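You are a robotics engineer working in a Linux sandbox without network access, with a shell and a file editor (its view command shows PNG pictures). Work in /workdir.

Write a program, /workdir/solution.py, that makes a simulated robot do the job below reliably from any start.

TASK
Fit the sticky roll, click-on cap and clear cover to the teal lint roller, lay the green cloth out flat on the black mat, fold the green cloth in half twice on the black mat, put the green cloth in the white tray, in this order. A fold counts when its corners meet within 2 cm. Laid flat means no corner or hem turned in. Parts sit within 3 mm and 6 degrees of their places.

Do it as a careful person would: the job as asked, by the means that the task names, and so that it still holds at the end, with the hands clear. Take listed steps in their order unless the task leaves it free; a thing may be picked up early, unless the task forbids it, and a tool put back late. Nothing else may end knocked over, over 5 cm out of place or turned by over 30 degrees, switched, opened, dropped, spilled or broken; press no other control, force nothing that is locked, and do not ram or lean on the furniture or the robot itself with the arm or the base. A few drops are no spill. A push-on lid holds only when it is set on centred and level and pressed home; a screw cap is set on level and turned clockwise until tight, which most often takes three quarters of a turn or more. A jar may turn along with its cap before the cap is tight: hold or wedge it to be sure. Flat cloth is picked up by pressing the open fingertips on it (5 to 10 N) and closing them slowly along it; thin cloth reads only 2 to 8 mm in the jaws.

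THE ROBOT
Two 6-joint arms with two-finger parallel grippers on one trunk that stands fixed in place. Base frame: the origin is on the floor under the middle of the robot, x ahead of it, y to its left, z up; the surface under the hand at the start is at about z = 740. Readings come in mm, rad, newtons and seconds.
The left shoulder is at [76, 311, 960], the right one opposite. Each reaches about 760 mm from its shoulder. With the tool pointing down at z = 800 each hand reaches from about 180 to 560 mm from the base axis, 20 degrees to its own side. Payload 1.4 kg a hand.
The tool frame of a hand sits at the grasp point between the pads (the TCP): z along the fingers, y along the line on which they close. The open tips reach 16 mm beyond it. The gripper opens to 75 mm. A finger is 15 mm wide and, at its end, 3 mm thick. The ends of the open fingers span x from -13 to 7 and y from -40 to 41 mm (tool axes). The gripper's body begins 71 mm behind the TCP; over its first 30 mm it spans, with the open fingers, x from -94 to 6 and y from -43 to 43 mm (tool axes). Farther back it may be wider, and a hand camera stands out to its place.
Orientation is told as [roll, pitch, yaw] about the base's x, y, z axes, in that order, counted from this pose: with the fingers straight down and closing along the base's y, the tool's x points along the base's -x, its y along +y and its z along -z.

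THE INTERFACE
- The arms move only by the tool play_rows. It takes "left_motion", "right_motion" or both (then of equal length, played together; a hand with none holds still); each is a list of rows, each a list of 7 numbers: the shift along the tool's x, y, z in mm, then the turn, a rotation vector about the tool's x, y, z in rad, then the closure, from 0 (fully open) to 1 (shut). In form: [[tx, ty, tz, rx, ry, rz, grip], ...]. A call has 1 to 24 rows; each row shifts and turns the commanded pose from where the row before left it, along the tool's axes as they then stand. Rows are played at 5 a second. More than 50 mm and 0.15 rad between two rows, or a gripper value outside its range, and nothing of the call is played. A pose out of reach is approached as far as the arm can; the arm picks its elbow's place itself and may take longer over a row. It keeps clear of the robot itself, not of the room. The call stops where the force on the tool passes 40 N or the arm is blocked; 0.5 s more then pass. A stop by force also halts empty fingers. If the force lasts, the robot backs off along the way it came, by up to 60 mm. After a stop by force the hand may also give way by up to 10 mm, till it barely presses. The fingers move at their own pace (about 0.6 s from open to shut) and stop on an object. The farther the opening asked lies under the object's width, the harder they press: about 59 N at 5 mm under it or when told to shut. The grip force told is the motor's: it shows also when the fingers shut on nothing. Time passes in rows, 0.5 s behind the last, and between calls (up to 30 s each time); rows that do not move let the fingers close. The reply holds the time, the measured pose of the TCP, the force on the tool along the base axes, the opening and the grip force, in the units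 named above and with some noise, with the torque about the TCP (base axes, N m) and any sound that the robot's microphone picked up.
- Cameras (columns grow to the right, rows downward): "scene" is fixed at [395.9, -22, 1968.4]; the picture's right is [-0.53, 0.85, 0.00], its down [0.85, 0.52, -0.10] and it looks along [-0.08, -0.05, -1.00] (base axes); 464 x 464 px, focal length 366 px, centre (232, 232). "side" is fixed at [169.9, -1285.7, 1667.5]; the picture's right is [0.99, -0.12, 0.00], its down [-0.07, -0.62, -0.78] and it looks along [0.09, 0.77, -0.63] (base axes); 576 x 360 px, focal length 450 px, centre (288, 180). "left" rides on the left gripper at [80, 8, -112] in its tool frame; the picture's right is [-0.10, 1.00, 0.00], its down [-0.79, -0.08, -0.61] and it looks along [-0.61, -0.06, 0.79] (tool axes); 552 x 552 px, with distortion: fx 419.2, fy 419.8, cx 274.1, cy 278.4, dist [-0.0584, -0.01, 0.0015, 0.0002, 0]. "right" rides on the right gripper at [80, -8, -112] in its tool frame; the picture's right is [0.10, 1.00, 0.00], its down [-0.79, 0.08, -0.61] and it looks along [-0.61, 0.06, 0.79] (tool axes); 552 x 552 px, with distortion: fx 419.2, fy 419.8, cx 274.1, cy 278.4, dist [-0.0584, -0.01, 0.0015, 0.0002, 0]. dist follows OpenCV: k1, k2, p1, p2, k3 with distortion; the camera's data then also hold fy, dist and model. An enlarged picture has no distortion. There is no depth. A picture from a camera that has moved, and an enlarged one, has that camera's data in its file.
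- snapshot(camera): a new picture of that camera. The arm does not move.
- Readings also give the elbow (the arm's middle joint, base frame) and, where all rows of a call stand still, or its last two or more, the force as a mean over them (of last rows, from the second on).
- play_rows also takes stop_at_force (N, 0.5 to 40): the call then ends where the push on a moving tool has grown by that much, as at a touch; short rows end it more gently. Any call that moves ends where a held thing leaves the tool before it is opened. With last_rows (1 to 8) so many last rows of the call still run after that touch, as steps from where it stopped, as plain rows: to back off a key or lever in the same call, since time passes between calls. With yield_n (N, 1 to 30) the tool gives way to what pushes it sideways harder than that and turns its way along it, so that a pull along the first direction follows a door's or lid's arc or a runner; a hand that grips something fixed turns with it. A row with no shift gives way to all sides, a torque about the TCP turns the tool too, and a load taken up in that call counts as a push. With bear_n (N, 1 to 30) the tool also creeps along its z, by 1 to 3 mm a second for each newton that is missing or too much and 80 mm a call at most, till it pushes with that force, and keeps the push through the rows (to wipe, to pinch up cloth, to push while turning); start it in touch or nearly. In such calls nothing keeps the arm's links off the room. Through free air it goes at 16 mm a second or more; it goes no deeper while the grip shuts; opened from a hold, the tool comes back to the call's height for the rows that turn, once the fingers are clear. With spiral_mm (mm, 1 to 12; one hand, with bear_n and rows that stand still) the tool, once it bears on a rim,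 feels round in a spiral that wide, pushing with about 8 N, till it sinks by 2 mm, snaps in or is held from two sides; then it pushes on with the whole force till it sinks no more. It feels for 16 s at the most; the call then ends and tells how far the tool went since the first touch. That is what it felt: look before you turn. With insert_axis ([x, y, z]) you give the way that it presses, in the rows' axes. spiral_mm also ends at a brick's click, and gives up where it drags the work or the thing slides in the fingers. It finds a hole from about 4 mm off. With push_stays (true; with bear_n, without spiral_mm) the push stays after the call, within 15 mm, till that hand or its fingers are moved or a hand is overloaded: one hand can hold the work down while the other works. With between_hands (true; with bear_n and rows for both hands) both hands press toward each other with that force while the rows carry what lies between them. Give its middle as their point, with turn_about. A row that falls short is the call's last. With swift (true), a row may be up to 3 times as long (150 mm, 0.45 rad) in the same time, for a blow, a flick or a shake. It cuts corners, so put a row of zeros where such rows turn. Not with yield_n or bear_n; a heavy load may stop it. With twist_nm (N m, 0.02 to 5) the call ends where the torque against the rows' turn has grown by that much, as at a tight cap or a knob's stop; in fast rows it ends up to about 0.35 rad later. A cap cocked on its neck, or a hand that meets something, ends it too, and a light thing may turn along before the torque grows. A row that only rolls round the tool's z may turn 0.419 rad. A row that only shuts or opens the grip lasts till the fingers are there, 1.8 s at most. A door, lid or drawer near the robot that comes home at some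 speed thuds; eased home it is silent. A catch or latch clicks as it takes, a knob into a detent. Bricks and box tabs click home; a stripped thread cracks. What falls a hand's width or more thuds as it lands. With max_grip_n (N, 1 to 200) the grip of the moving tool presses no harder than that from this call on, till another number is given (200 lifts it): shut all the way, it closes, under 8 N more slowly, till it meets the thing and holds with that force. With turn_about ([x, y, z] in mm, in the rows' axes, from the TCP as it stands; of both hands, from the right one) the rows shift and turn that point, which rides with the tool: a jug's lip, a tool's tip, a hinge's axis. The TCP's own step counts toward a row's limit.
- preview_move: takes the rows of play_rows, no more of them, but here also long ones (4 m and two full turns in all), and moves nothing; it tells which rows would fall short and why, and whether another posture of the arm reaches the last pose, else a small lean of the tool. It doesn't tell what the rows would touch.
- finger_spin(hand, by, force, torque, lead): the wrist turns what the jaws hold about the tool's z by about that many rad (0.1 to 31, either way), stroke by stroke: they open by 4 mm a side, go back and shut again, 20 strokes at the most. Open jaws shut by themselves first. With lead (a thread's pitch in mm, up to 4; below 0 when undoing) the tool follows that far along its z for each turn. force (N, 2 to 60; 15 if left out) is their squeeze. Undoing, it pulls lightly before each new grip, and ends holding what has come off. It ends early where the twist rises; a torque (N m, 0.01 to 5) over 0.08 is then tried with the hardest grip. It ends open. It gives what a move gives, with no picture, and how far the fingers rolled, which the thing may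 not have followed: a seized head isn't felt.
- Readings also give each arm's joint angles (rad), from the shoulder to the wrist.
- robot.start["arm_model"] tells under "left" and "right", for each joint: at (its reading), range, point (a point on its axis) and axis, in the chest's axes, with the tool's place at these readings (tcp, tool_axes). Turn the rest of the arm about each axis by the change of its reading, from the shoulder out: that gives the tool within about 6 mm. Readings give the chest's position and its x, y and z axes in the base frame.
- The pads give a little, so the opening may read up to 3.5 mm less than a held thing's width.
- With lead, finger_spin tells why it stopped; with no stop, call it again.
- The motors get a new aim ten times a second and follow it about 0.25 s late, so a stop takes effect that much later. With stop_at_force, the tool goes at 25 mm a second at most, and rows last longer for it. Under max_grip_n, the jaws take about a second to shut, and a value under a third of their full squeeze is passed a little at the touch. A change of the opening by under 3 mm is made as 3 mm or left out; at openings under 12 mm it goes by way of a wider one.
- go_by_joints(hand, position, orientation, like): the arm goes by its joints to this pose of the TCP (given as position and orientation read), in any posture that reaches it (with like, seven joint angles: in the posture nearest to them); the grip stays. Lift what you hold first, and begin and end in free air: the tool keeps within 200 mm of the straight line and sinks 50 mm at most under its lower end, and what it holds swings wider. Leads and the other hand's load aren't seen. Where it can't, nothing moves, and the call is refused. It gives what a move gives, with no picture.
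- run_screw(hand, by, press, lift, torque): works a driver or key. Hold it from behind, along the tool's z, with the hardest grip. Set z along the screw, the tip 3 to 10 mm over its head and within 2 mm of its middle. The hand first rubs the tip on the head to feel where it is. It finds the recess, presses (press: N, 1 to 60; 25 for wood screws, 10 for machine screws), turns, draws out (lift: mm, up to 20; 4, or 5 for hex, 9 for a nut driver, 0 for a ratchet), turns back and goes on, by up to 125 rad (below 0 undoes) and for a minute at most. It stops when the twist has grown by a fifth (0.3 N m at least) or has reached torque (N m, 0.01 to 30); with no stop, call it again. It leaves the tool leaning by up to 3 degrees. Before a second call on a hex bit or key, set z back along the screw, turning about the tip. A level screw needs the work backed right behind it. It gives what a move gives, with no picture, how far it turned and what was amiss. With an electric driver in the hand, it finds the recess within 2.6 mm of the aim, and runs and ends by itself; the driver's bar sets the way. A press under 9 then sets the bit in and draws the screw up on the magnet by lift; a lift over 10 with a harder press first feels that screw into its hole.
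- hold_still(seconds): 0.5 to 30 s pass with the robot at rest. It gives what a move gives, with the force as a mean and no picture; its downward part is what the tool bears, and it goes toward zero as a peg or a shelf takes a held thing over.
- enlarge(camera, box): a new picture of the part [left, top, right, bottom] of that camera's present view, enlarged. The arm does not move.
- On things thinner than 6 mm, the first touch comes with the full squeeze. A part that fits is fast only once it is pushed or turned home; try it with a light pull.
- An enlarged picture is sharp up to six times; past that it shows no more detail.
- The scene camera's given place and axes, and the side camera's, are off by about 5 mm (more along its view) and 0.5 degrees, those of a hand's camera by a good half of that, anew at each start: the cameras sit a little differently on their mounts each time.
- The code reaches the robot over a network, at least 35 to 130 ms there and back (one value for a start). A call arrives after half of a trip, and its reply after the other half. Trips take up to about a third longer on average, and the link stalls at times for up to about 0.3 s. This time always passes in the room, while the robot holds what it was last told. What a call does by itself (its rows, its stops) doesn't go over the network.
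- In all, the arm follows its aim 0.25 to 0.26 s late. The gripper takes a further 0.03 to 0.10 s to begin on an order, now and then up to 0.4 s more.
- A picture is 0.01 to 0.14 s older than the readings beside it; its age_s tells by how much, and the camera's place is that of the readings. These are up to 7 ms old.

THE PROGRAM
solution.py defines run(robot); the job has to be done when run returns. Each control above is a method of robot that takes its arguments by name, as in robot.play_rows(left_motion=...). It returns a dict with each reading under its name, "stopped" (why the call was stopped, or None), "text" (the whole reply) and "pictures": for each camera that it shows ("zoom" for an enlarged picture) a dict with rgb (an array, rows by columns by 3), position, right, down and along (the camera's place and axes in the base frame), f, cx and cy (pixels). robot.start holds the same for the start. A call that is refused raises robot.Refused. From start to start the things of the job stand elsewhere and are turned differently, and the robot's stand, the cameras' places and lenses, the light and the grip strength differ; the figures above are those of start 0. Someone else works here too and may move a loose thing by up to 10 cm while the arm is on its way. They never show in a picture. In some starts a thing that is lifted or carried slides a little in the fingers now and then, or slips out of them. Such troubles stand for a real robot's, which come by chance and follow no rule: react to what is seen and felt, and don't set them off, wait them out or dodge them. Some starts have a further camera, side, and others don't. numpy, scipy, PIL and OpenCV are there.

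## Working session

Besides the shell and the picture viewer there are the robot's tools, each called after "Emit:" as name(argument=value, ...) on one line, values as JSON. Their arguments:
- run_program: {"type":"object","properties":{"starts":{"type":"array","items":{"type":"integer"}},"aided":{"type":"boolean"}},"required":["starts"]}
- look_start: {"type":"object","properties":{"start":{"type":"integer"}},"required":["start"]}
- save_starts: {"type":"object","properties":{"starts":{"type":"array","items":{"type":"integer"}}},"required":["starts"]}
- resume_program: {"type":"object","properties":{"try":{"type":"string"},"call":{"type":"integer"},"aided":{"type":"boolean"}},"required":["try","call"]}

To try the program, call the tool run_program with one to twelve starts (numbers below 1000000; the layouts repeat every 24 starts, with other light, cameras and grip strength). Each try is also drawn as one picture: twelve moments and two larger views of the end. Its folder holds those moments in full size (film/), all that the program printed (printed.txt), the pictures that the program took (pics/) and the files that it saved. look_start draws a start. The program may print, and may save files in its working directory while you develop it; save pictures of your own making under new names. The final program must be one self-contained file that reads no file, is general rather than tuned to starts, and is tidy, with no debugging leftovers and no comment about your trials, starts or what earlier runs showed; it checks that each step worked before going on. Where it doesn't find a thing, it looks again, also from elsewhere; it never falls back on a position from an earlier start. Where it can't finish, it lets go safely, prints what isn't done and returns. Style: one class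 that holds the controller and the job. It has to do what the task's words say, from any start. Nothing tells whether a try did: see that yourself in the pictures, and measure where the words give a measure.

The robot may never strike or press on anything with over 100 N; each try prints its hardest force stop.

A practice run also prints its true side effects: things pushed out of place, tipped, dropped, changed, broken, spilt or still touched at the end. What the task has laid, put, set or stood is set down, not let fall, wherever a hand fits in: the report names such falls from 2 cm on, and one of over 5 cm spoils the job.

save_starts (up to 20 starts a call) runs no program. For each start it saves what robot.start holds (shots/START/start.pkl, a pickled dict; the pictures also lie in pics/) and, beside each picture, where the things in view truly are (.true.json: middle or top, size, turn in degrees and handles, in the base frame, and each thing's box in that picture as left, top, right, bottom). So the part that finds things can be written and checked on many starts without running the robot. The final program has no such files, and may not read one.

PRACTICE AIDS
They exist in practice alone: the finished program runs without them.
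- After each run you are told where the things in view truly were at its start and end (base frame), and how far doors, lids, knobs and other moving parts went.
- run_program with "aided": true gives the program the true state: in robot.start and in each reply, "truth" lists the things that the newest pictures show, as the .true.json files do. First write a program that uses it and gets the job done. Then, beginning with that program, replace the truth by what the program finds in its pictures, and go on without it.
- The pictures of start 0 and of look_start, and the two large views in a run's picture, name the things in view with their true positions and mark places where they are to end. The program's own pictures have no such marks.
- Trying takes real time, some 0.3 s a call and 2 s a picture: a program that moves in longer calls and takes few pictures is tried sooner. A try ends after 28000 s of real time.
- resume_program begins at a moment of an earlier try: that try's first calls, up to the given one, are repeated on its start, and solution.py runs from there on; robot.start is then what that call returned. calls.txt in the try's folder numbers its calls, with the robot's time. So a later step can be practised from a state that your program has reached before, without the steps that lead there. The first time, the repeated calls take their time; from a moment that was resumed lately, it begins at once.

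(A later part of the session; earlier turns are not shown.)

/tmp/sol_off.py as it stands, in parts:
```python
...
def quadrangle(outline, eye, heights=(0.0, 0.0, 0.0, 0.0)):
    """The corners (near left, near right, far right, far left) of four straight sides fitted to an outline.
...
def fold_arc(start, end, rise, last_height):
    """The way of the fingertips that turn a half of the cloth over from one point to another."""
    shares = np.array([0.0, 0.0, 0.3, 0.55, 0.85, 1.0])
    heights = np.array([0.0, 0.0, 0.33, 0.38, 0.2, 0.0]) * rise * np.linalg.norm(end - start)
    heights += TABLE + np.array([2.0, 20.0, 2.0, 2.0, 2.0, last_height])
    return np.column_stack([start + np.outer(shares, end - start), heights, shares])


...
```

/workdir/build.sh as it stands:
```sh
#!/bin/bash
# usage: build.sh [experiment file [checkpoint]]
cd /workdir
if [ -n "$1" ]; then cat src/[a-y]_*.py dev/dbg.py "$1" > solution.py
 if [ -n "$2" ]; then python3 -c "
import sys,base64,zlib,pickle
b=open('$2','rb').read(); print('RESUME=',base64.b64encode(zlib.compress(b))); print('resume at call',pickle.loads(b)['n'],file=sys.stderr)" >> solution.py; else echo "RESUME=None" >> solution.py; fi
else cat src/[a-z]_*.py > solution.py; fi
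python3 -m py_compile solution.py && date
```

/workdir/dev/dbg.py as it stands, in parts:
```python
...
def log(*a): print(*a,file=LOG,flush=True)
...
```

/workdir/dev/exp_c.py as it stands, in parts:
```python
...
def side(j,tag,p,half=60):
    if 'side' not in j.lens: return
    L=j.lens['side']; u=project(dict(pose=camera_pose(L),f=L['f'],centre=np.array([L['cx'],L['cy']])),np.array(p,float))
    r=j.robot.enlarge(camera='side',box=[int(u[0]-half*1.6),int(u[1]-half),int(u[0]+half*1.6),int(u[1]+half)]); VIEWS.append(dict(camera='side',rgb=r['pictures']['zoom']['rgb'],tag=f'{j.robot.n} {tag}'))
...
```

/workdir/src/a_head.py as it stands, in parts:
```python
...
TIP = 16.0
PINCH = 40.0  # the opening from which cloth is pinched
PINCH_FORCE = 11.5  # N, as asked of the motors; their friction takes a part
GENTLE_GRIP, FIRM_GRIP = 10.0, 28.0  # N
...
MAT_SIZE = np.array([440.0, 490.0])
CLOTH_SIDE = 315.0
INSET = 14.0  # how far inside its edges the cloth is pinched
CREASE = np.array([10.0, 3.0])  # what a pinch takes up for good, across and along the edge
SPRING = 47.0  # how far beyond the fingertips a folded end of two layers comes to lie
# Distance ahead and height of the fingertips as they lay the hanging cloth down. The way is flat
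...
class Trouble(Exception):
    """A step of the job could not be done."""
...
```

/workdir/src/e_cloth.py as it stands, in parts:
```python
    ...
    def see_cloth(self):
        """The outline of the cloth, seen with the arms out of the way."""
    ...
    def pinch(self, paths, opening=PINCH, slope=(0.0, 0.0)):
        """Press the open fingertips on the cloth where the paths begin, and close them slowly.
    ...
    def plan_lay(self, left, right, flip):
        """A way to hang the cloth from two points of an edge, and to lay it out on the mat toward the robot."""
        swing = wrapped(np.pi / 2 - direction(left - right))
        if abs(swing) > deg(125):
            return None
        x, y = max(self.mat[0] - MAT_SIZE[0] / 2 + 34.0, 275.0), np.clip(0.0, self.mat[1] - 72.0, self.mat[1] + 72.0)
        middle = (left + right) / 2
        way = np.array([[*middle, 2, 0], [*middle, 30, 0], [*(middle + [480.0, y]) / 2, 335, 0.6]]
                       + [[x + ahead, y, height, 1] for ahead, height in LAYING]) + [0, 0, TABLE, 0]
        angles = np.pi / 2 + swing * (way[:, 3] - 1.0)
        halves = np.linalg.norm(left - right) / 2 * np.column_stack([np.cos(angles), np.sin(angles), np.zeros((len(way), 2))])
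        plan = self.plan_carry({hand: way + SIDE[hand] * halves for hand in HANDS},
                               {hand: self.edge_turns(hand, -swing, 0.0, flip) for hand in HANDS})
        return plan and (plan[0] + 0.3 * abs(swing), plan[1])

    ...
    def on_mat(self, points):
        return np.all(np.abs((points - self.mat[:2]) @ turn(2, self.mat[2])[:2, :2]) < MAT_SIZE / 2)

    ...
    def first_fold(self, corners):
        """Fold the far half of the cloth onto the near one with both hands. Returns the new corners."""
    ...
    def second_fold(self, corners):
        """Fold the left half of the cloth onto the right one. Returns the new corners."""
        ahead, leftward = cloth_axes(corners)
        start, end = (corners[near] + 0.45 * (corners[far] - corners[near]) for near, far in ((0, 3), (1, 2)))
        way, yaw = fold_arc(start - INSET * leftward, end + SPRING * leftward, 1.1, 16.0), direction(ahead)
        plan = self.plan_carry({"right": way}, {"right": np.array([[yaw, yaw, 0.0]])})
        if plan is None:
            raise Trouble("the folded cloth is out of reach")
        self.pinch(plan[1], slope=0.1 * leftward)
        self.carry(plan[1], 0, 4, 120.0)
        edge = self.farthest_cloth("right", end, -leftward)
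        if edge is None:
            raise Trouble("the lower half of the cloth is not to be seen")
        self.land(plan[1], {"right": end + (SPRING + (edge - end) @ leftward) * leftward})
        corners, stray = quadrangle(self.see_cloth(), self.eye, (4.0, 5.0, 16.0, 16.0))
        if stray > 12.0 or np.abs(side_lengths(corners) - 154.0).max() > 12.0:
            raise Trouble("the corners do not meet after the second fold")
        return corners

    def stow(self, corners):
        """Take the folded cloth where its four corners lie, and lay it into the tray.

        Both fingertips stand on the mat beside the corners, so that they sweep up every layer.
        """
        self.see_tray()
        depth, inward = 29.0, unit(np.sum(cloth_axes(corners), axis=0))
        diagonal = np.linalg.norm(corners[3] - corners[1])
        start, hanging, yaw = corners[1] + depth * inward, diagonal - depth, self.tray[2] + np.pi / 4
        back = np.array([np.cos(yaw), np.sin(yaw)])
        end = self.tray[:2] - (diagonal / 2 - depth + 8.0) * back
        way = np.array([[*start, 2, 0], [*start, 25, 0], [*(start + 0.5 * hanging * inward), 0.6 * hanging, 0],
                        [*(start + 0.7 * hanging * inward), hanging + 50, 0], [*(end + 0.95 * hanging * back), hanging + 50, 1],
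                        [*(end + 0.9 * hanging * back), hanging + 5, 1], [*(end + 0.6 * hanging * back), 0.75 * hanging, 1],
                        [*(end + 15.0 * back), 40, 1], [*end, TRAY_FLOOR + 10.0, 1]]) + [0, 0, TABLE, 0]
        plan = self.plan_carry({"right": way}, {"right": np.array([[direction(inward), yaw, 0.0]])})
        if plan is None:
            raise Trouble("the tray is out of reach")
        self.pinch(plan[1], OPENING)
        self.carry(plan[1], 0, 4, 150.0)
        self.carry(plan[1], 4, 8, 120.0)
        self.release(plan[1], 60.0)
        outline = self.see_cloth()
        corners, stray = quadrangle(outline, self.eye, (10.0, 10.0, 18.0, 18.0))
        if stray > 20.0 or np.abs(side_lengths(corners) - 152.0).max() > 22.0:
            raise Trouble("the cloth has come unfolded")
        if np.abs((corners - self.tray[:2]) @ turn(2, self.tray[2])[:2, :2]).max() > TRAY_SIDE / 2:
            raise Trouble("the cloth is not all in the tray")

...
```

```bash
cd /workdir && grep -l "left the tool" runs/*/log.txt runs/*/printed.txt 2>/dev/null; grep -n "left the tool\|slipped" runs/01[5-9]*/log.txt runs/028*/log.txt | cut -c1-220; echo; head -30 runs/019_start2/log.txt | cut -c1-220; grep -h "inspect\|took" runs/019*/log.txt runs/028*/log.txt | cut -c1-120 | head -90
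```

```text
runs/019_start2/log.txt
runs/020_start0/log.txt
runs/029_start1/log.txt
runs/031_start1/log.txt
runs/032_start1/log.txt
runs/019_start2/printed.txt
runs/019_start2/log.txt:6:  #68 play_rows t=144.8: heard: thud | stopped in row 15 (left hand): the held thing left the tool; the commanded pose is now the measured one

#6 t=10 survey missing [] {'roller': array([478., 193., 740.]), 'roll': array([585., 215., 740.]), 'cap': array([673., 169., 740.]), 'cover': array([506., 303., 740.])}
checkpoint cal at call 59
#60 t=113 survey missing [] {'roller': array([491., 199., 740.]), 'roll': array([599., 221., 740.]), 'cap': array([687., 176., 740.]), 'cover': array([520., 309., 740.])}
#63 t=127 measure left roller [490.8 199.1 739.7] 0.84 [-1.7  0.1]
#67 t=135 took roller 33.5 hold u,y,v [ -3.6   0.  146. ] tilt 24.9 roll 0.0
  #68 play_rows t=144.8: heard: thud | stopped in row 15 (left hand): the held thing left the tool; the commanded pose is now the measured one
#69 t=146 withdraw
#71 t=148 measure scene cover [519.8 309.2 740. ] 0.56 [-0.3 -0.6]
#72 t=148 survey missing [] {'roll': array([599., 221., 740.]), 'cap': array([687., 176., 740.]), 'cover': array([520., 310., 740.])}
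#74 t=153 withdraw
#76 t=156 measure scene roller [604.5 608.7 740. ] 0.32 [44.  49.1]
#77 t=156 measure scene roller [605.2 608.3 740. ] 0.23 [44.7 48.8]
#77 t=156 measure scene roller [495.9 514.9 740. ] 0.23 [-64.7 -44.6]
#77 t=156 measure scene roller [499.2 548.1 740. ] 0.22 [-61.4 -11.5]
#77 t=156 measure scene roller [512.  521.6 740. ] 0.25 [-48.5 -37.9]
#77 t=156 measure scene cover [519.9 309.2 740. ] 0.59 [-0.2 -0.6]
#84 t=167 measure left roller [546.6 553.1 738.9] 0.19 [-13.9  -6.5]
#84 t=167 measure left roller [514.5 517.7 738.8] 0.21 [-46.1 -41.8]
#84 t=167 measure left roller [620.9 597.  740.6] 0.14 [60.3 37.4]
#84 t=167 measure left roller [610.1 569.9 740.8] 0.12 [49.5 10.4]
#86 t=170 measure left roller [500.2 509.9 741. ] 0.12 [-60.4 -49.6]
#86 t=170 measure left roller [554.  550.4 739.2] 0.24 [-6.6 -9.1]
#86 t=170 measure left roller [521.2 500.1 740.5] 0.13 [-39.4 -59.4]
#86 t=170 measure left roller [642.4 555.8 739.6] 0.11 [81.8 -3.8]
#88 t=174 survey missing ['roller'] {'roll': array([599., 221., 740.]), 'cap': array([687., 176., 740.]), 'cover': array([520., 310., 740.])}
#88 t=174 withdraw
#90 t=179 measure scene roller [602.3 604.1 740. ] 0.32 [41.8 44.6]
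#91 t=179 measure scene roller [601.1 605.1 740. ] 0.28 [40.6 45.6]
#91 t=179 measure scene roller [493.1 515.3 740. ] 0.21 [-67.5 -44.3]
#91 t=179 measure scene roller [512.8 520.6 740. ] 0.27 [-47.8 -39. ]
#68 t=118 took roller 33.2 hold u,y,v [ -2.6   0.  146.9] tilt 54.6 roll 0.0
#70 t=121 inspect [88.1 75.5] hold u,y,v [ -2.3   0.1 147.4] tilt 55.0 roll -0.0
#84 t=145 took roll 46.2 hold u,y,v [-1.7  0.  66.1] tilt 24.7 roll 0.0
#86 t=157 inspect [83. 83.] hold u,y,v [-2.3  0.1 65.8] tilt 25.0 roll -0.0
#125 t=201 took cap 41.1 hold u,y,v [-7.7  0.  17. ] tilt 24.8 roll 0.0
#127 t=210 inspect [98.3 98.3] hold u,y,v [-7.8  0.1 17.4] tilt 24.9 roll -0.1
#141 t=223 inspect [31.  94.8] hold u,y,v [-9.4  0.1 15.8] tilt 35.2 roll -0.4
#172 t=258 took cover 53.5 hold u,y,v [-1.4  0.  86.9] tilt 29.8 roll 0.0
#174 t=267 inspect [83.1 83.1] hold u,y,v [-1.6  0.1 87.3] tilt 29.5 roll -0.2
#67 t=135 took roller 33.5 hold u,y,v [ -3.6   0.  146. ] tilt 24.9 roll 0.0
#68 t=126 took roller 33.4 hold u,y,v [ -3.2   0.  147.1] tilt 24.7 roll 0.0
#70 t=137 inspect [71.6 71.6] hold u,y,v [ -3.9   0.2 147. ] tilt 24.9 roll -0.7
#85 t=162 took roll 46.0 hold u,y,v [-1.   0.  69.1] tilt 25.1 roll 0.0
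#87 t=173 inspect [82.1 81.6] hold u,y,v [-1.9 -0.  69.9] tilt 25.3 roll 0.0
#125 t=220 took cap 41.0 hold u,y,v [-7.3  0.  16.6] tilt 40.0 roll 0.0
#127 t=224 inspect [100. 100.] hold u,y,v [-6.6  0.1 16.5] tilt 39.8 roll 0.0
#156 t=259 took cover 53.2 hold u,y,v [-0.5  0.  87.5] tilt 50.3 roll 0.0
#158 t=262 inspect [64.2 57. ] hold u,y,v [ 0.3  0.3 86.9] tilt 50.1 roll -0.1
#174 t=285 inspect [65.9 49.4] hold u,y,v [ 0.8  0.2 86.7] tilt 50.3 roll -0.3
#65 t=129 took roller 33.6 hold u,y,v [ -3.5   0.  145.7] tilt 24.7 roll 0.0
#67 t=138 inspect [75.1 72.3] hold u,y,v [ -4.1   0.1 145.4] tilt 24.9 roll -0.8
#80 t=163 took roll 45.6 hold u,y,v [-1.9  0.  69.3] tilt 30.1 roll 0.0
#82 t=171 inspect [83.5 83. ] hold u,y,v [-2.4 -0.1 69.3] tilt 30.0 roll -0.5
#120 t=216 took cap 40.8 hold u,y,v [-5.9  0.  18.3] tilt 24.6 roll 0.0
#122 t=223 inspect [100. 100.] hold u,y,v [-5.5 -0.  19.2] tilt 24.5 roll -0.1
#150 t=259 took cover 53.6 hold u,y,v [-0.   0.  87.9] tilt 30.5 roll 0.0
#152 t=267 inspect [80.5 79.5] hold u,y,v [-0.5 -0.  88.3] tilt 29.9 roll -0.5
#68 t=138 took roller 33.9 hold u,y,v [ -4.    0.  143.9] tilt 24.3 roll 0.0
#70 t=148 inspect [48.1 77.4] hold u,y,v [ -6.    0.1 143.3] tilt 28.0 roll -0.6
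#85 t=175 took roll 46.2 hold u,y,v [-1.9  0.  67.9] tilt 45.1 roll 0.0
#87 t=185 inspect [96.3 96.3] hold u,y,v [-1.3 -0.  68. ] tilt 45.4 roll 0.0
#126 t=233 took cap 41.4 hold u,y,v [-5.6  0.  16.8] tilt 25.3 roll 0.0
#128 t=236 inspect [98.3 94.8] hold u,y,v [-4.9  0.  16.7] tilt 25.1 roll 0.0
#157 t=272 took cover 53.4 hold u,y,v [-2.5  0.  85.1] tilt 24.8 roll 0.0
#159 t=275 inspect [80.9 79.7] hold u,y,v [-1.9  0.  85.2] tilt 24.4 roll -0.4
#65 t=122 took roll 45.8 hold u,y,v [-1.4  0.  69. ] tilt 29.9 roll 0.0
#67 t=129 inspect [75.5 59.9] hold u,y,v [-2.5  0.  69.5] tilt 29.9 roll 0.1
#103 t=178 took cap 41.2 hold u,y,v [-6.8  0.  16.5] tilt 35.3 roll 0.0
#105 t=180 inspect [94.8 94.8] hold u,y,v [-6.8  0.  16.2] tilt 35.3 roll -0.0
#133 t=216 took cover 53.4 hold u,y,v [-2.3  0.  85.4] tilt 34.5 roll 0.0
#135 t=225 inspect [42.5 56.1] hold u,y,v [-13.    0.   97.9] tilt 40.4 roll 0.3
#68 t=135 r=133 took roller 33.6 hold u,y,v [ -0.9   0.  150.3] tilt 24.5 roll 0.0
#70 t=145 r=150 inspect hold u,y,v [ -1.5   0.2 150.1] tilt 24.7 roll -0.0
#84 t=170 r=173 took roll 45.6 hold u,y,v [-1.3  0.  69.6] tilt 25.2 roll 0.0
#86 t=172 r=178 inspect hold u,y,v [-2.1  0.1 69.8] tilt 25.3 roll -0.2
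#125 t=223 r=236 took cap 40.9 hold u,y,v [-4.4  0.  19.8] tilt 24.6 roll 0.0
#127 t=226 r=241 inspect hold u,y,v [-4.5  0.2 19.7] tilt 24.7 roll -0.0
#156 t=263 r=281 took cover 53.8 hold u,y,v [-0.4  0.  86.5] tilt 60.3 roll 0.0
#158 t=270 r=295 inspect hold u,y,v [ 0.3  0.3 86.6] tilt 60.2 roll -0.4
#171 t=295 r=316 took cover 53.5 hold u,y,v [-1.2  0.  86.5] tilt 24.9 roll 0.0
#173 t=298 r=324 inspect hold u,y,v [-2.4  0.1 87.4] tilt 24.5 roll 0.0
#69 t=136 r=135 took roller 33.6 hold u,y,v [ -2.4   0.  148.1] tilt 24.5 roll 0.0
#71 t=145 r=149 inspect hold u,y,v [ -3.   0. 148.] tilt 24.6 roll -0.3
#84 t=171 r=173 took roll 45.6 hold u,y,v [ 0.3  0.  69.9] tilt 30.5 roll 0.0
#86 t=182 r=191 inspect hold u,y,v [ 0.1 -0.1 69.8] tilt 30.5 roll -0.7
#122 t=225 r=244 took cap 40.8 hold u,y,v [-6.5  0.  18.1] tilt 24.8 roll 0.0
#124 t=234 r=260 inspect hold u,y,v [-6.4 -0.  18.6] tilt 24.5 roll -0.1
#154 t=271 r=298 took cover 54.4 hold u,y,v [-1.   0.  86.7] tilt 29.8 roll 0.0
#156 t=279 r=311 inspect hold u,y,v [-0.7 -0.1 87. ] tilt 29.5 roll -0.3
```

```bash
cd /workdir && grep "SEE\|pinch\|!!\|FLAT\|FOLD\|STOW" runs/028_start1/log.txt | sed -e 's/\[\[.*\]\] open/open/' -e "s/, \[[-0-9]*, [-0-9]*, [0-9]*\], \[/ [/g" | cut -c1-110 | awk '{printf "%s%s", $0, (NR%2? "  ||  " : "\n")}' | sed -e 's/ r=[0-9]*//g' -e 's/top [0-9]*//g'
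```

```text
#202 t=326 SEE A=20.9 sides [119, 97, 199, 189] stray 23.8 open 0.23   ||  #208 t=340  pinch ['draw_out'] [('l', 2.8 [18, 4])] open 0.26 
#216 t=363 SEE A=48.8 sides [423, 139, 419, 111] stray 80.8 open 0.5   ||  #223 t=381  pinch ['lay_out'] [('l', 3.9 [-145, 4]), ('r', 3.1 [36, 4])] open 0.45 
#232 t=403 SEE A=97.3 sides [305, 318, 317, 309] stray 4.4 open 0.98   ||  #239 t=422  pinch ['lay_out'] [('l', 2.2 [-86, 4]), ('r', 3.1 [94, 20])] open 0.95 
#248 t=443 SEE A=99.0 sides [314, 316, 317, 312] stray 3.9 open 1.0   ||  #248 t=443 FLAT [[262, 156], [257, -158], [573, -161], [574, 155]]
#255 t=457  pinch ['first_fold'] [('l', 2.8 [-90, 4]), ('r', 3.1 [89, 16])] open 0.96   ||  #267 t=474 SEE A=50.0 sides [316, 157, 320, 158] stray 3.4 open 0.52 
#267 t=474 FOLD1 [314, 158, 319, 160]  ||  #274 t=488  pinch ['second_fold'] [('r', 3.1 [0, 14])] open 0.49 
#283 t=502 SEE A=33.0 sides [248, 211, 323, 57] stray 59.9 open 0.35   ||  !! Trouble: the corners do not meet after the second fold
#285 t=502 SEE A=33.0 sides [248, 210, 322, 57] stray 59.1 open 0.35   ||  #291 t=515  pinch ['draw_out'] [('r', 3.1 [63, 4])] open 0.34 
#299 t=534 SEE A=47.7 sides [391, 205, 336, 93] stray 61.7 open 0.5   ||  #306 t=552  pinch ['lay_out'] [('l', 3.6 [-65, 4]), ('r', 4.5 [85, 24])] open 0.46 
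#315 t=579 SEE A=48.7 sides [242, 149, 257, 276] stray 13.3 open 0.49   ||  #322 t=592  pinch ['draw_out'] [('l', 3.9 [-49, 4])] open 0.47 
#329 t=614 SEE A=45.3 sides [316, 171, 249, 174] stray 40.4 open 0.47   ||  #336 t=629  pinch ['lay_out'] [('l', 2.8 [-131, 25]), ('r', 3.1 [48, 24])] open 0.44 
#345 t=658 SEE A=71.3 sides [265, 317, 201, 302] stray 12.6 open 0.72   ||  #352 t=686  pinch ['lay_out'] [('l', 2.8 [45, 4]), ('r', 3.1 [61, 20])] open 0.7 
#361 t=717 SEE A=98.8 sides [309, 318, 320, 312] stray 8.6 open 1.0   ||  #361 t=717 FLAT [[269, 163], [260, -146], [578, -158], [581, 162]]
#368 t=731  pinch ['first_fold'] [('l', 2.8 [-91, 8]), ('r', 2.2 [89, 21])] open 0.96   ||  #381 t=750 SEE A=50.8 sides [314, 163, 322, 157] stray 5.1 open 0.53 
!! Trouble: the corners do not meet after the first fold  ||  #383 t=750 SEE A=50.8 sides [314, 163, 322, 157] stray 5.3 open 0.53 
!! Trouble: the fingers missed the cloth  ||  #395 t=778 SEE A=49.7 sides [309, 165, 311, 156] stray 6.4 open 0.51 
#402 t=796  pinch ['draw_out'] [('l', 2.5 [-49, 4])] open 0.47   ||  #409 t=818 SEE A=38.2 sides [299, 105, 303, 161] stray 38.8 open 0.4 
#416 t=834  pinch ['draw_out'] [('l', 3.1 [-51, 4])] open 0.38   ||  #423 t=852 SEE A=45.6 sides [390, 121, 418, 116] stray 63.5 open 0.48 
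!! Trouble: the fingers missed the cloth  ||  #434 t=870 SEE A=45.3 sides [388, 122, 418, 116] stray 67.3 open 0.47 
#440 t=881  pinch ['draw_out'] [('l', 4.2 [-20, 4])] open 0.46   ||  #447 t=903 SEE A=35.3 sides [361, 139, 351, 64] stray 60.9 open 0.37 
#454 t=916  pinch ['draw_out'] [('l', 4.5 [-42, 24])] open 0.35   ||  #461 t=938 SEE A=29.2 sides [338, 102, 331, 78] stray 50.5 open 0.31 
!! Trouble: the fingers missed the cloth  ||  #473 t=960 SEE A=30.2 sides [338, 103, 340, 82] stray 48.7 open 0.32 
#480 t=973  pinch ['draw_out'] [('l', 3.1 [-52, 8])] open 0.31   ||  #487 t=990 SEE A=55.9 sides [36, 309, 326, 438] stray 47.2 open 0.57 
#494 t=1006  pinch ['lay_out'] [('l', 3.1 [-99, 41]), ('r', 2.8 [35, 4])] open 0.55   ||  #503 t=1034 SEE A=98.9 sides [309, 315, 319, 315] stray 7.6 open 0.99 
#503 t=1034 FLAT [[259, 161], [261, -148], [576, -144], [574, 175]]  ||  !! Trouble: the fingers missed the cloth
#518 t=1062 SEE A=98.6 sides [318, 314, 318, 308] stray 6.9 open 1.0   ||  #518 t=1062 FLAT [[264, 165], [267, -153], [581, -142], [572, 175]]
#525 t=1075  pinch ['first_fold'] [('l', 3.4 [-88, 4]), ('r', 2.0 [92, 29])] open 0.96   ||  #537 t=1098 SEE A=49.9 sides [321, 159, 319, 154] stray 9.4 open 0.52 
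#537 t=1098 FOLD1 [319, 160, 318, 156]  ||  #544 t=1114  pinch ['second_fold'] [('r', 3.6 [6, 18])] open 0.48 
#554 t=1135 SEE A=26.7 sides [168, 164, 156, 168] stray 11.6 open 0.27   ||  !! Trouble: the corners do not meet after the second fold
#556 t=1135 SEE A=26.6 sides [168, 163, 156, 168] stray 11.7 open 0.27   ||  #563 t=1149  pinch ['draw_out'] [('l', 3.4 [-53, 8])] open 0.25 
#570 t=1170 SEE A=53.1 sides [306, 109, 357, 236] stray 40.6 open 0.54   ||  #577 t=1184  pinch ['draw_out'] [('l', 2.2 [-43, 20])] open 0.52 
#584 t=1202 SEE A=46.9 sides [395, 327, 286, 62] stray 81.1 open 0.48   ||  #591 t=1217  pinch ['lay_out'] [('l', 5.0 [-66, 4]), ('r', 3.1 [113, 24])] open 0.45 
#600 t=1239 SEE A=97.1 sides [306, 319, 318, 305] stray 5.1 open 0.99   ||  #607 t=1263  pinch ['lay_out'] [('l', 3.1 [-83, 4]), ('r', 2.8 [83, 20])] open 0.96 
#616 t=1289 SEE A=99.9 sides [315, 316, 317, 317] stray 5.4 open 1.0   ||  #623 t=1308  pinch ['lay_out'] [('l', 3.1 [-92, 4]), ('r', 3.4 [89, 4])] open 0.96 
#632 t=1329 SEE A=100.4 sides [316, 315, 318, 319] stray 5.7 open 1.0   ||  #639 t=1345  pinch ['lay_out'] [('l', 3.4 [-89, 4]), ('r', 2.0 [91, 16])] open 0.95 
#648 t=1367 SEE A=99.6 sides [316, 311, 318, 319] stray 7.2 open 1.0   ||  #655 t=1384  pinch ['lay_out'] [('l', 3.1 [-89, 4]), ('r', 3.1 [91, 16])] open 0.94 
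#664 t=1406 SEE A=100.2 sides [316, 315, 318, 318] stray 5.6 open 1.0   ||  #671 t=1422  pinch ['lay_out'] [('l', 3.4 [-89, 4]), ('r', 2.2 [92, 16])] open 0.93 
#680 t=1449 SEE A=99.5 sides [315, 312, 317, 318] stray 4.6 open 1.0   ||  #687 t=1466  pinch ['lay_out'] [('l', 3.4 [-90, 4]), ('r', 3.1 [91, 16])] open 0.94 
#696 t=1487 SEE A=100.1 sides [315, 316, 317, 318] stray 4.6 open 1.0   ||  #703 t=1506  pinch ['lay_out'] [('l', 3.4 [-89, 4]), ('r', 3.1 [91, 16])] open 0.93 
#712 t=1527 SEE A=99.5 sides [313, 315, 317, 316] stray 4.5 open 0.99   ||  #719 t=1546  pinch ['lay_out'] [('l', 3.4 [-88, 4]), ('r', 3.1 [91, 20])] open 0.94 
#728 t=1567 SEE A=99.9 sides [314, 315, 317, 318] stray 3.4 open 1.0   ||  #735 t=1586  pinch ['lay_out'] [('l', 3.4 [-89, 4]), ('r', 3.1 [91, 20])] open 0.95 
#744 t=1612 SEE A=100.2 sides [315, 316, 318, 317] stray 4.0 open 1.0   ||  #751 t=1630  pinch ['lay_out'] [('l', 3.4 [-89, 4]), ('r', 3.1 [91, 20])] open 0.95 
#760 t=1652 SEE A=99.9 sides [314, 315, 318, 317] stray 4.4 open 1.0   ||  #760 t=1652 FLAT [[257, 155], [266, -158], [581, -154], [574, 165]]
#767 t=1666  pinch ['first_fold'] [('l', 3.1 [-89, 4]), ('r', 2.8 [90, 25])] open 0.94   ||  #781 t=1685 SEE A=49.8 sides [316, 157, 320, 156] stray 3.0 open 0.52 
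#781 t=1685 FOLD1 [315, 159, 319, 158]  ||  #788 t=1699  pinch ['second_fold'] [('r', 2.5 [1, 14])] open 0.5 
#798 t=1714 SEE A=34.1 sides [267, 207, 327, 51] stray 56.0 open 0.37   ||  !! Trouble: the corners do not meet after the second fold
#800 t=1714 SEE A=34.1 sides [267, 207, 329, 51] stray 56.2 open 0.37   ||  #807 t=1732  pinch ['draw_out'] [('l', 3.1 [-51, 16])] open 0.34 
#814 t=1749 SEE A=63.6 sides [299, 315, 295, 145] stray 36.8 open 0.63   ||  #821 t=1764  pinch ['lay_out'] [('l', 3.4 [-95, 4]), ('r', 3.1 [85, 24])] open 0.59 
#830 t=1798 SEE A=98.0 sides [302, 318, 319, 315] stray 7.3 open 1.0   ||  #837 t=1817  pinch ['lay_out'] [('l', 3.1 [-89, 4]), ('r', 2.0 [91, 25])] open 0.96 
#846 t=1839 SEE A=99.7 sides [316, 316, 316, 316] stray 6.0 open 1.0   ||  #846 t=1839 FLAT [[256, 150], [279, -165], [595, -145], [571, 170]]
#853 t=1853  pinch ['first_fold'] [('l', 2.2 [-86, 4]), ('r', 3.4 [78, 24])] open 0.97   ||  #864 t=1874 SEE A=49.8 sides [314, 156, 320, 158] stray 4.1 open 0.51 
#864 t=1874 FOLD1 [313, 158, 319, 159]  ||  #871 t=1889  pinch ['second_fold'] [('r', 7.6 [5, 15])] open 0.5 
#881 t=1903 SEE A=25.0 sides [158, 157, 157, 160] stray 6.9 open 0.27   ||  #881 t=1903 FOLD2 [158, 159, 157, 162]
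#889 t=1923  pinch ['stow'] [('r', 9.0 [49, 4])] open 0.21   ||  #897 t=1941 SEE A=24.2 sides [165, 154, 151, 154] stray 8.8 open 0.25 
#897 t=1941 STOWED  ||  
```

```bash
cd /workdir && python3 - <<'E'
s=open('src/e_cloth.py').read()
s=s.replace("fold_arc(start - INSET * leftward, end + SPRING * leftward, 1.1, 16.0)","fold_arc(start - WIDE_INSET * leftward, end + SPRING * leftward, 1.1, 16.0)")
s=s.replace("""{"right": np.array([[yaw, yaw, 0.0]])})
        if plan is None:
            raise Trouble("the folded cloth is out of reach")
        self.pinch(plan[1], slope=0.1 * leftward)
""","""{"right": np.array([[yaw, yaw, 0.0]])}, WIDE_PINCH)
        if plan is None:
            raise Trouble("the folded cloth is out of reach")
        self.pinch(plan[1], WIDE_PINCH, 0.045 * leftward)
""")
s=s.replace("< MAT_SIZE / 2)","< MAT_SIZE / 2 + 3.0)")
s=s.replace("MAT_SIZE[0] / 2 + 34.0, 275.0)","MAT_SIZE[0] / 2 + 36.0, 278.0)")
s=s.replace("(diagonal / 2 - depth + 8.0)","(diagonal / 2 - depth + 10.0)")
open('src/e_cloth.py','w').write(s)
s=open('src/a_head.py').read()
s=s.replace("PINCH = 40.0  # the opening from which cloth is pinched\n","")
s=s.replace("INSET = 14.0  # how far inside its edges the cloth is pinched\nCREASE","PINCH, INSET = 40.0, 14.0  # from which opening, and how far inside its edges, one layer is pinched\nWIDE_PINCH, WIDE_INSET = 66.0, 23.0  # the same for two layers\nCREASE")
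s=s.replace("SPRING = 47.0","SPRING = 60.0")
open('src/a_head.py','w').write(s)
E
cat > dev/e3.py <<'E'
@guarded
def run(j):
    c,_=quadrangle(j.see_cloth(),j.eye); c=j.first_fold(c)
    try: c=j.second_fold(c)
    except Trouble as t: log(t); c,_=quadrangle(j.see_cloth(),j.eye,(4,5,16,16))
    side(j,'f2',[*c.mean(0),745],35); j.stow(c);  side(j,'st',[*j.tray[:2],745],40)
E
cat dev/tr_asm.py dev/tr_cl.py dev/e3.py > dev/exp_c.py; ./build.sh dev/exp_c.py runs/028_start1/ck_see248.pkl
```

```text
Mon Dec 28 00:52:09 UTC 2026resume at call 248
```

Emit:
resume_program(try="028_start1", call=248, aided=true)

```text
start 1: the program ran to its end; ended at 553 s after 55 calls; force stops 0; side effects: none; picture: runs/033_start1/film.png
truly, at the start (base frame, mm): teal lint roller middle [517.0, 256.0, 832.0], turned -90.0 degrees; sticky roll middle [554.0, 386.0, 790.0], turned -176.0 degrees; clear cover middle [763.0, 245.0, 800.0], turned -118.0 degrees; click-on cap middle [592.0, 293.0, 746.0], turned 97.0 degrees; green cloth middle [345.0, 325.0, 762.0], its own corners [[265.0, 375.0, 749.0], [332.0, 283.0, 741.0], [306.0, 234.0, 775.0], [436.0, 426.0, 742.0]], 23% lying open; black mat top [475.0, -55.0, 740.0], turned -90.0 degrees; cloth tray top [385.0, -435.0, 744.0], turned -90.0 degrees
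truly, at the end (base frame, mm): teal lint roller middle [393.0, 582.0, 832.0], turned -44.0 degrees; clear cover middle [394.0, 583.0, 874.0], turned -67.0 degrees; green cloth middle [374.0, -441.0, 753.0], its own corners [[312.0, -522.0, 754.0], [301.0, -520.0, 754.0], [299.0, -520.0, 760.0], [301.0, -513.0, 761.0]], 25% lying open; black mat top [475.0, -55.0, 740.0], turned -90.0 degrees; cloth tray top [385.0, -435.0, 744.0], turned -90.0 degrees; white tray middle [385.0, -435.0, 752.0], turned -90.0 degrees
```

```bash
cd /workdir && cut -c1-220 runs/033_start1/log.txt | tail -n +7;  python3 dev/cl_view.py '033*' 3
```

```text
#264 t=468 r=44  released [[260, -159, 751], [257, -157, 762], [259, 154, 758], [264, 156, 744]] open 0.51 top 762
#264 t=468 r=44  targets {'left': [289, 144], 'right': [286, -143]}
#268 t=474 r=49 SEE A=49.0 sides [314, 153, 322, 155] stray 4.2 [[260, -159, 751], [257, -157, 762], [259, 154, 758], [264, 156, 744]] open 0.51 top 762
#268 t=474 r=49 FOLD1 [313, 155, 321, 157]
checkpoint f1 at call 268
#275 t=491 r=71  pinch ['second_fold'] [('r', 8.7, [324, 122, 741], [-1, 9])] [[259, -148, 751], [256, -145, 762], [269, 160, 767], [280, 161, 742]] open 0.47 top 771
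#276 t=495 r=81   carry 4 [(5.3, [325, -68, 794])] [[259, -145, 750], [256, -142, 761], [263, -43, 825], [287, -28, 784]] open 0.26 top 825
#277 t=495 r=82   farthest right [ 412.5 -157.2]
#278 t=497 r=87   carry 5 [(5.6, [325, -93, 760])] [[258, -148, 750], [254, -145, 759], [261, -73, 791], [286, -53, 757]] open 0.26 top 791
#282 t=506 r=105  released [[256, -148, 742], [250, -147, 745], [254, -155, 750], [258, -148, 753]] open 0.27 top 776
#282 t=506 r=105  targets {'right': [324, -96]}
#285 t=510 r=109 SEE A=25.6 sides [164, 154, 162, 162] stray 5.8 [[256, -148, 742], [250, -147, 745], [254, -155, 750], [258, -148, 753]] open 0.27 top 776
#285 t=510 r=109 FOLD2 [164, 156, 162, 164]
checkpoint f2 at call 285
#288 t=510 r=120 tray [ -90.9 -378.4] 0.0
#294 t=533 r=143  pinch ['stow'] [('r', 9.0, [271, -139, 739], [43, 4])] [[267, -143, 763], [259, -145, 761], [258, -149, 779], [264, -143, 781]] open 0.21 top 782
#296 t=540 r=162   carry 4 [(8.7, [448, -365, 992])] [[442, -369, 1014], [435, -372, 1010], [429, -373, 1028], [436, -369, 1031]] open 0.14 top 1035
#297 t=544 r=175   carry 8 [(8.7, [317, -506, 753])] [[314, -510, 777], [306, -513, 774], [305, -515, 793], [311, -511, 795]] open 0.21 top 797
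#299 t=547 r=182  released [[312, -523, 754], [301, -521, 754], [299, -521, 760], [301, -514, 761]] open 0.25 top 780
#302 t=552 r=186 SEE A=25.0 sides [157, 147, 166, 166] stray 9.6 [[312, -523, 754], [301, -521, 754], [299, -521, 760], [301, -514, 761]] open 0.25 top 780
#302 t=552 r=186 STOWED
```

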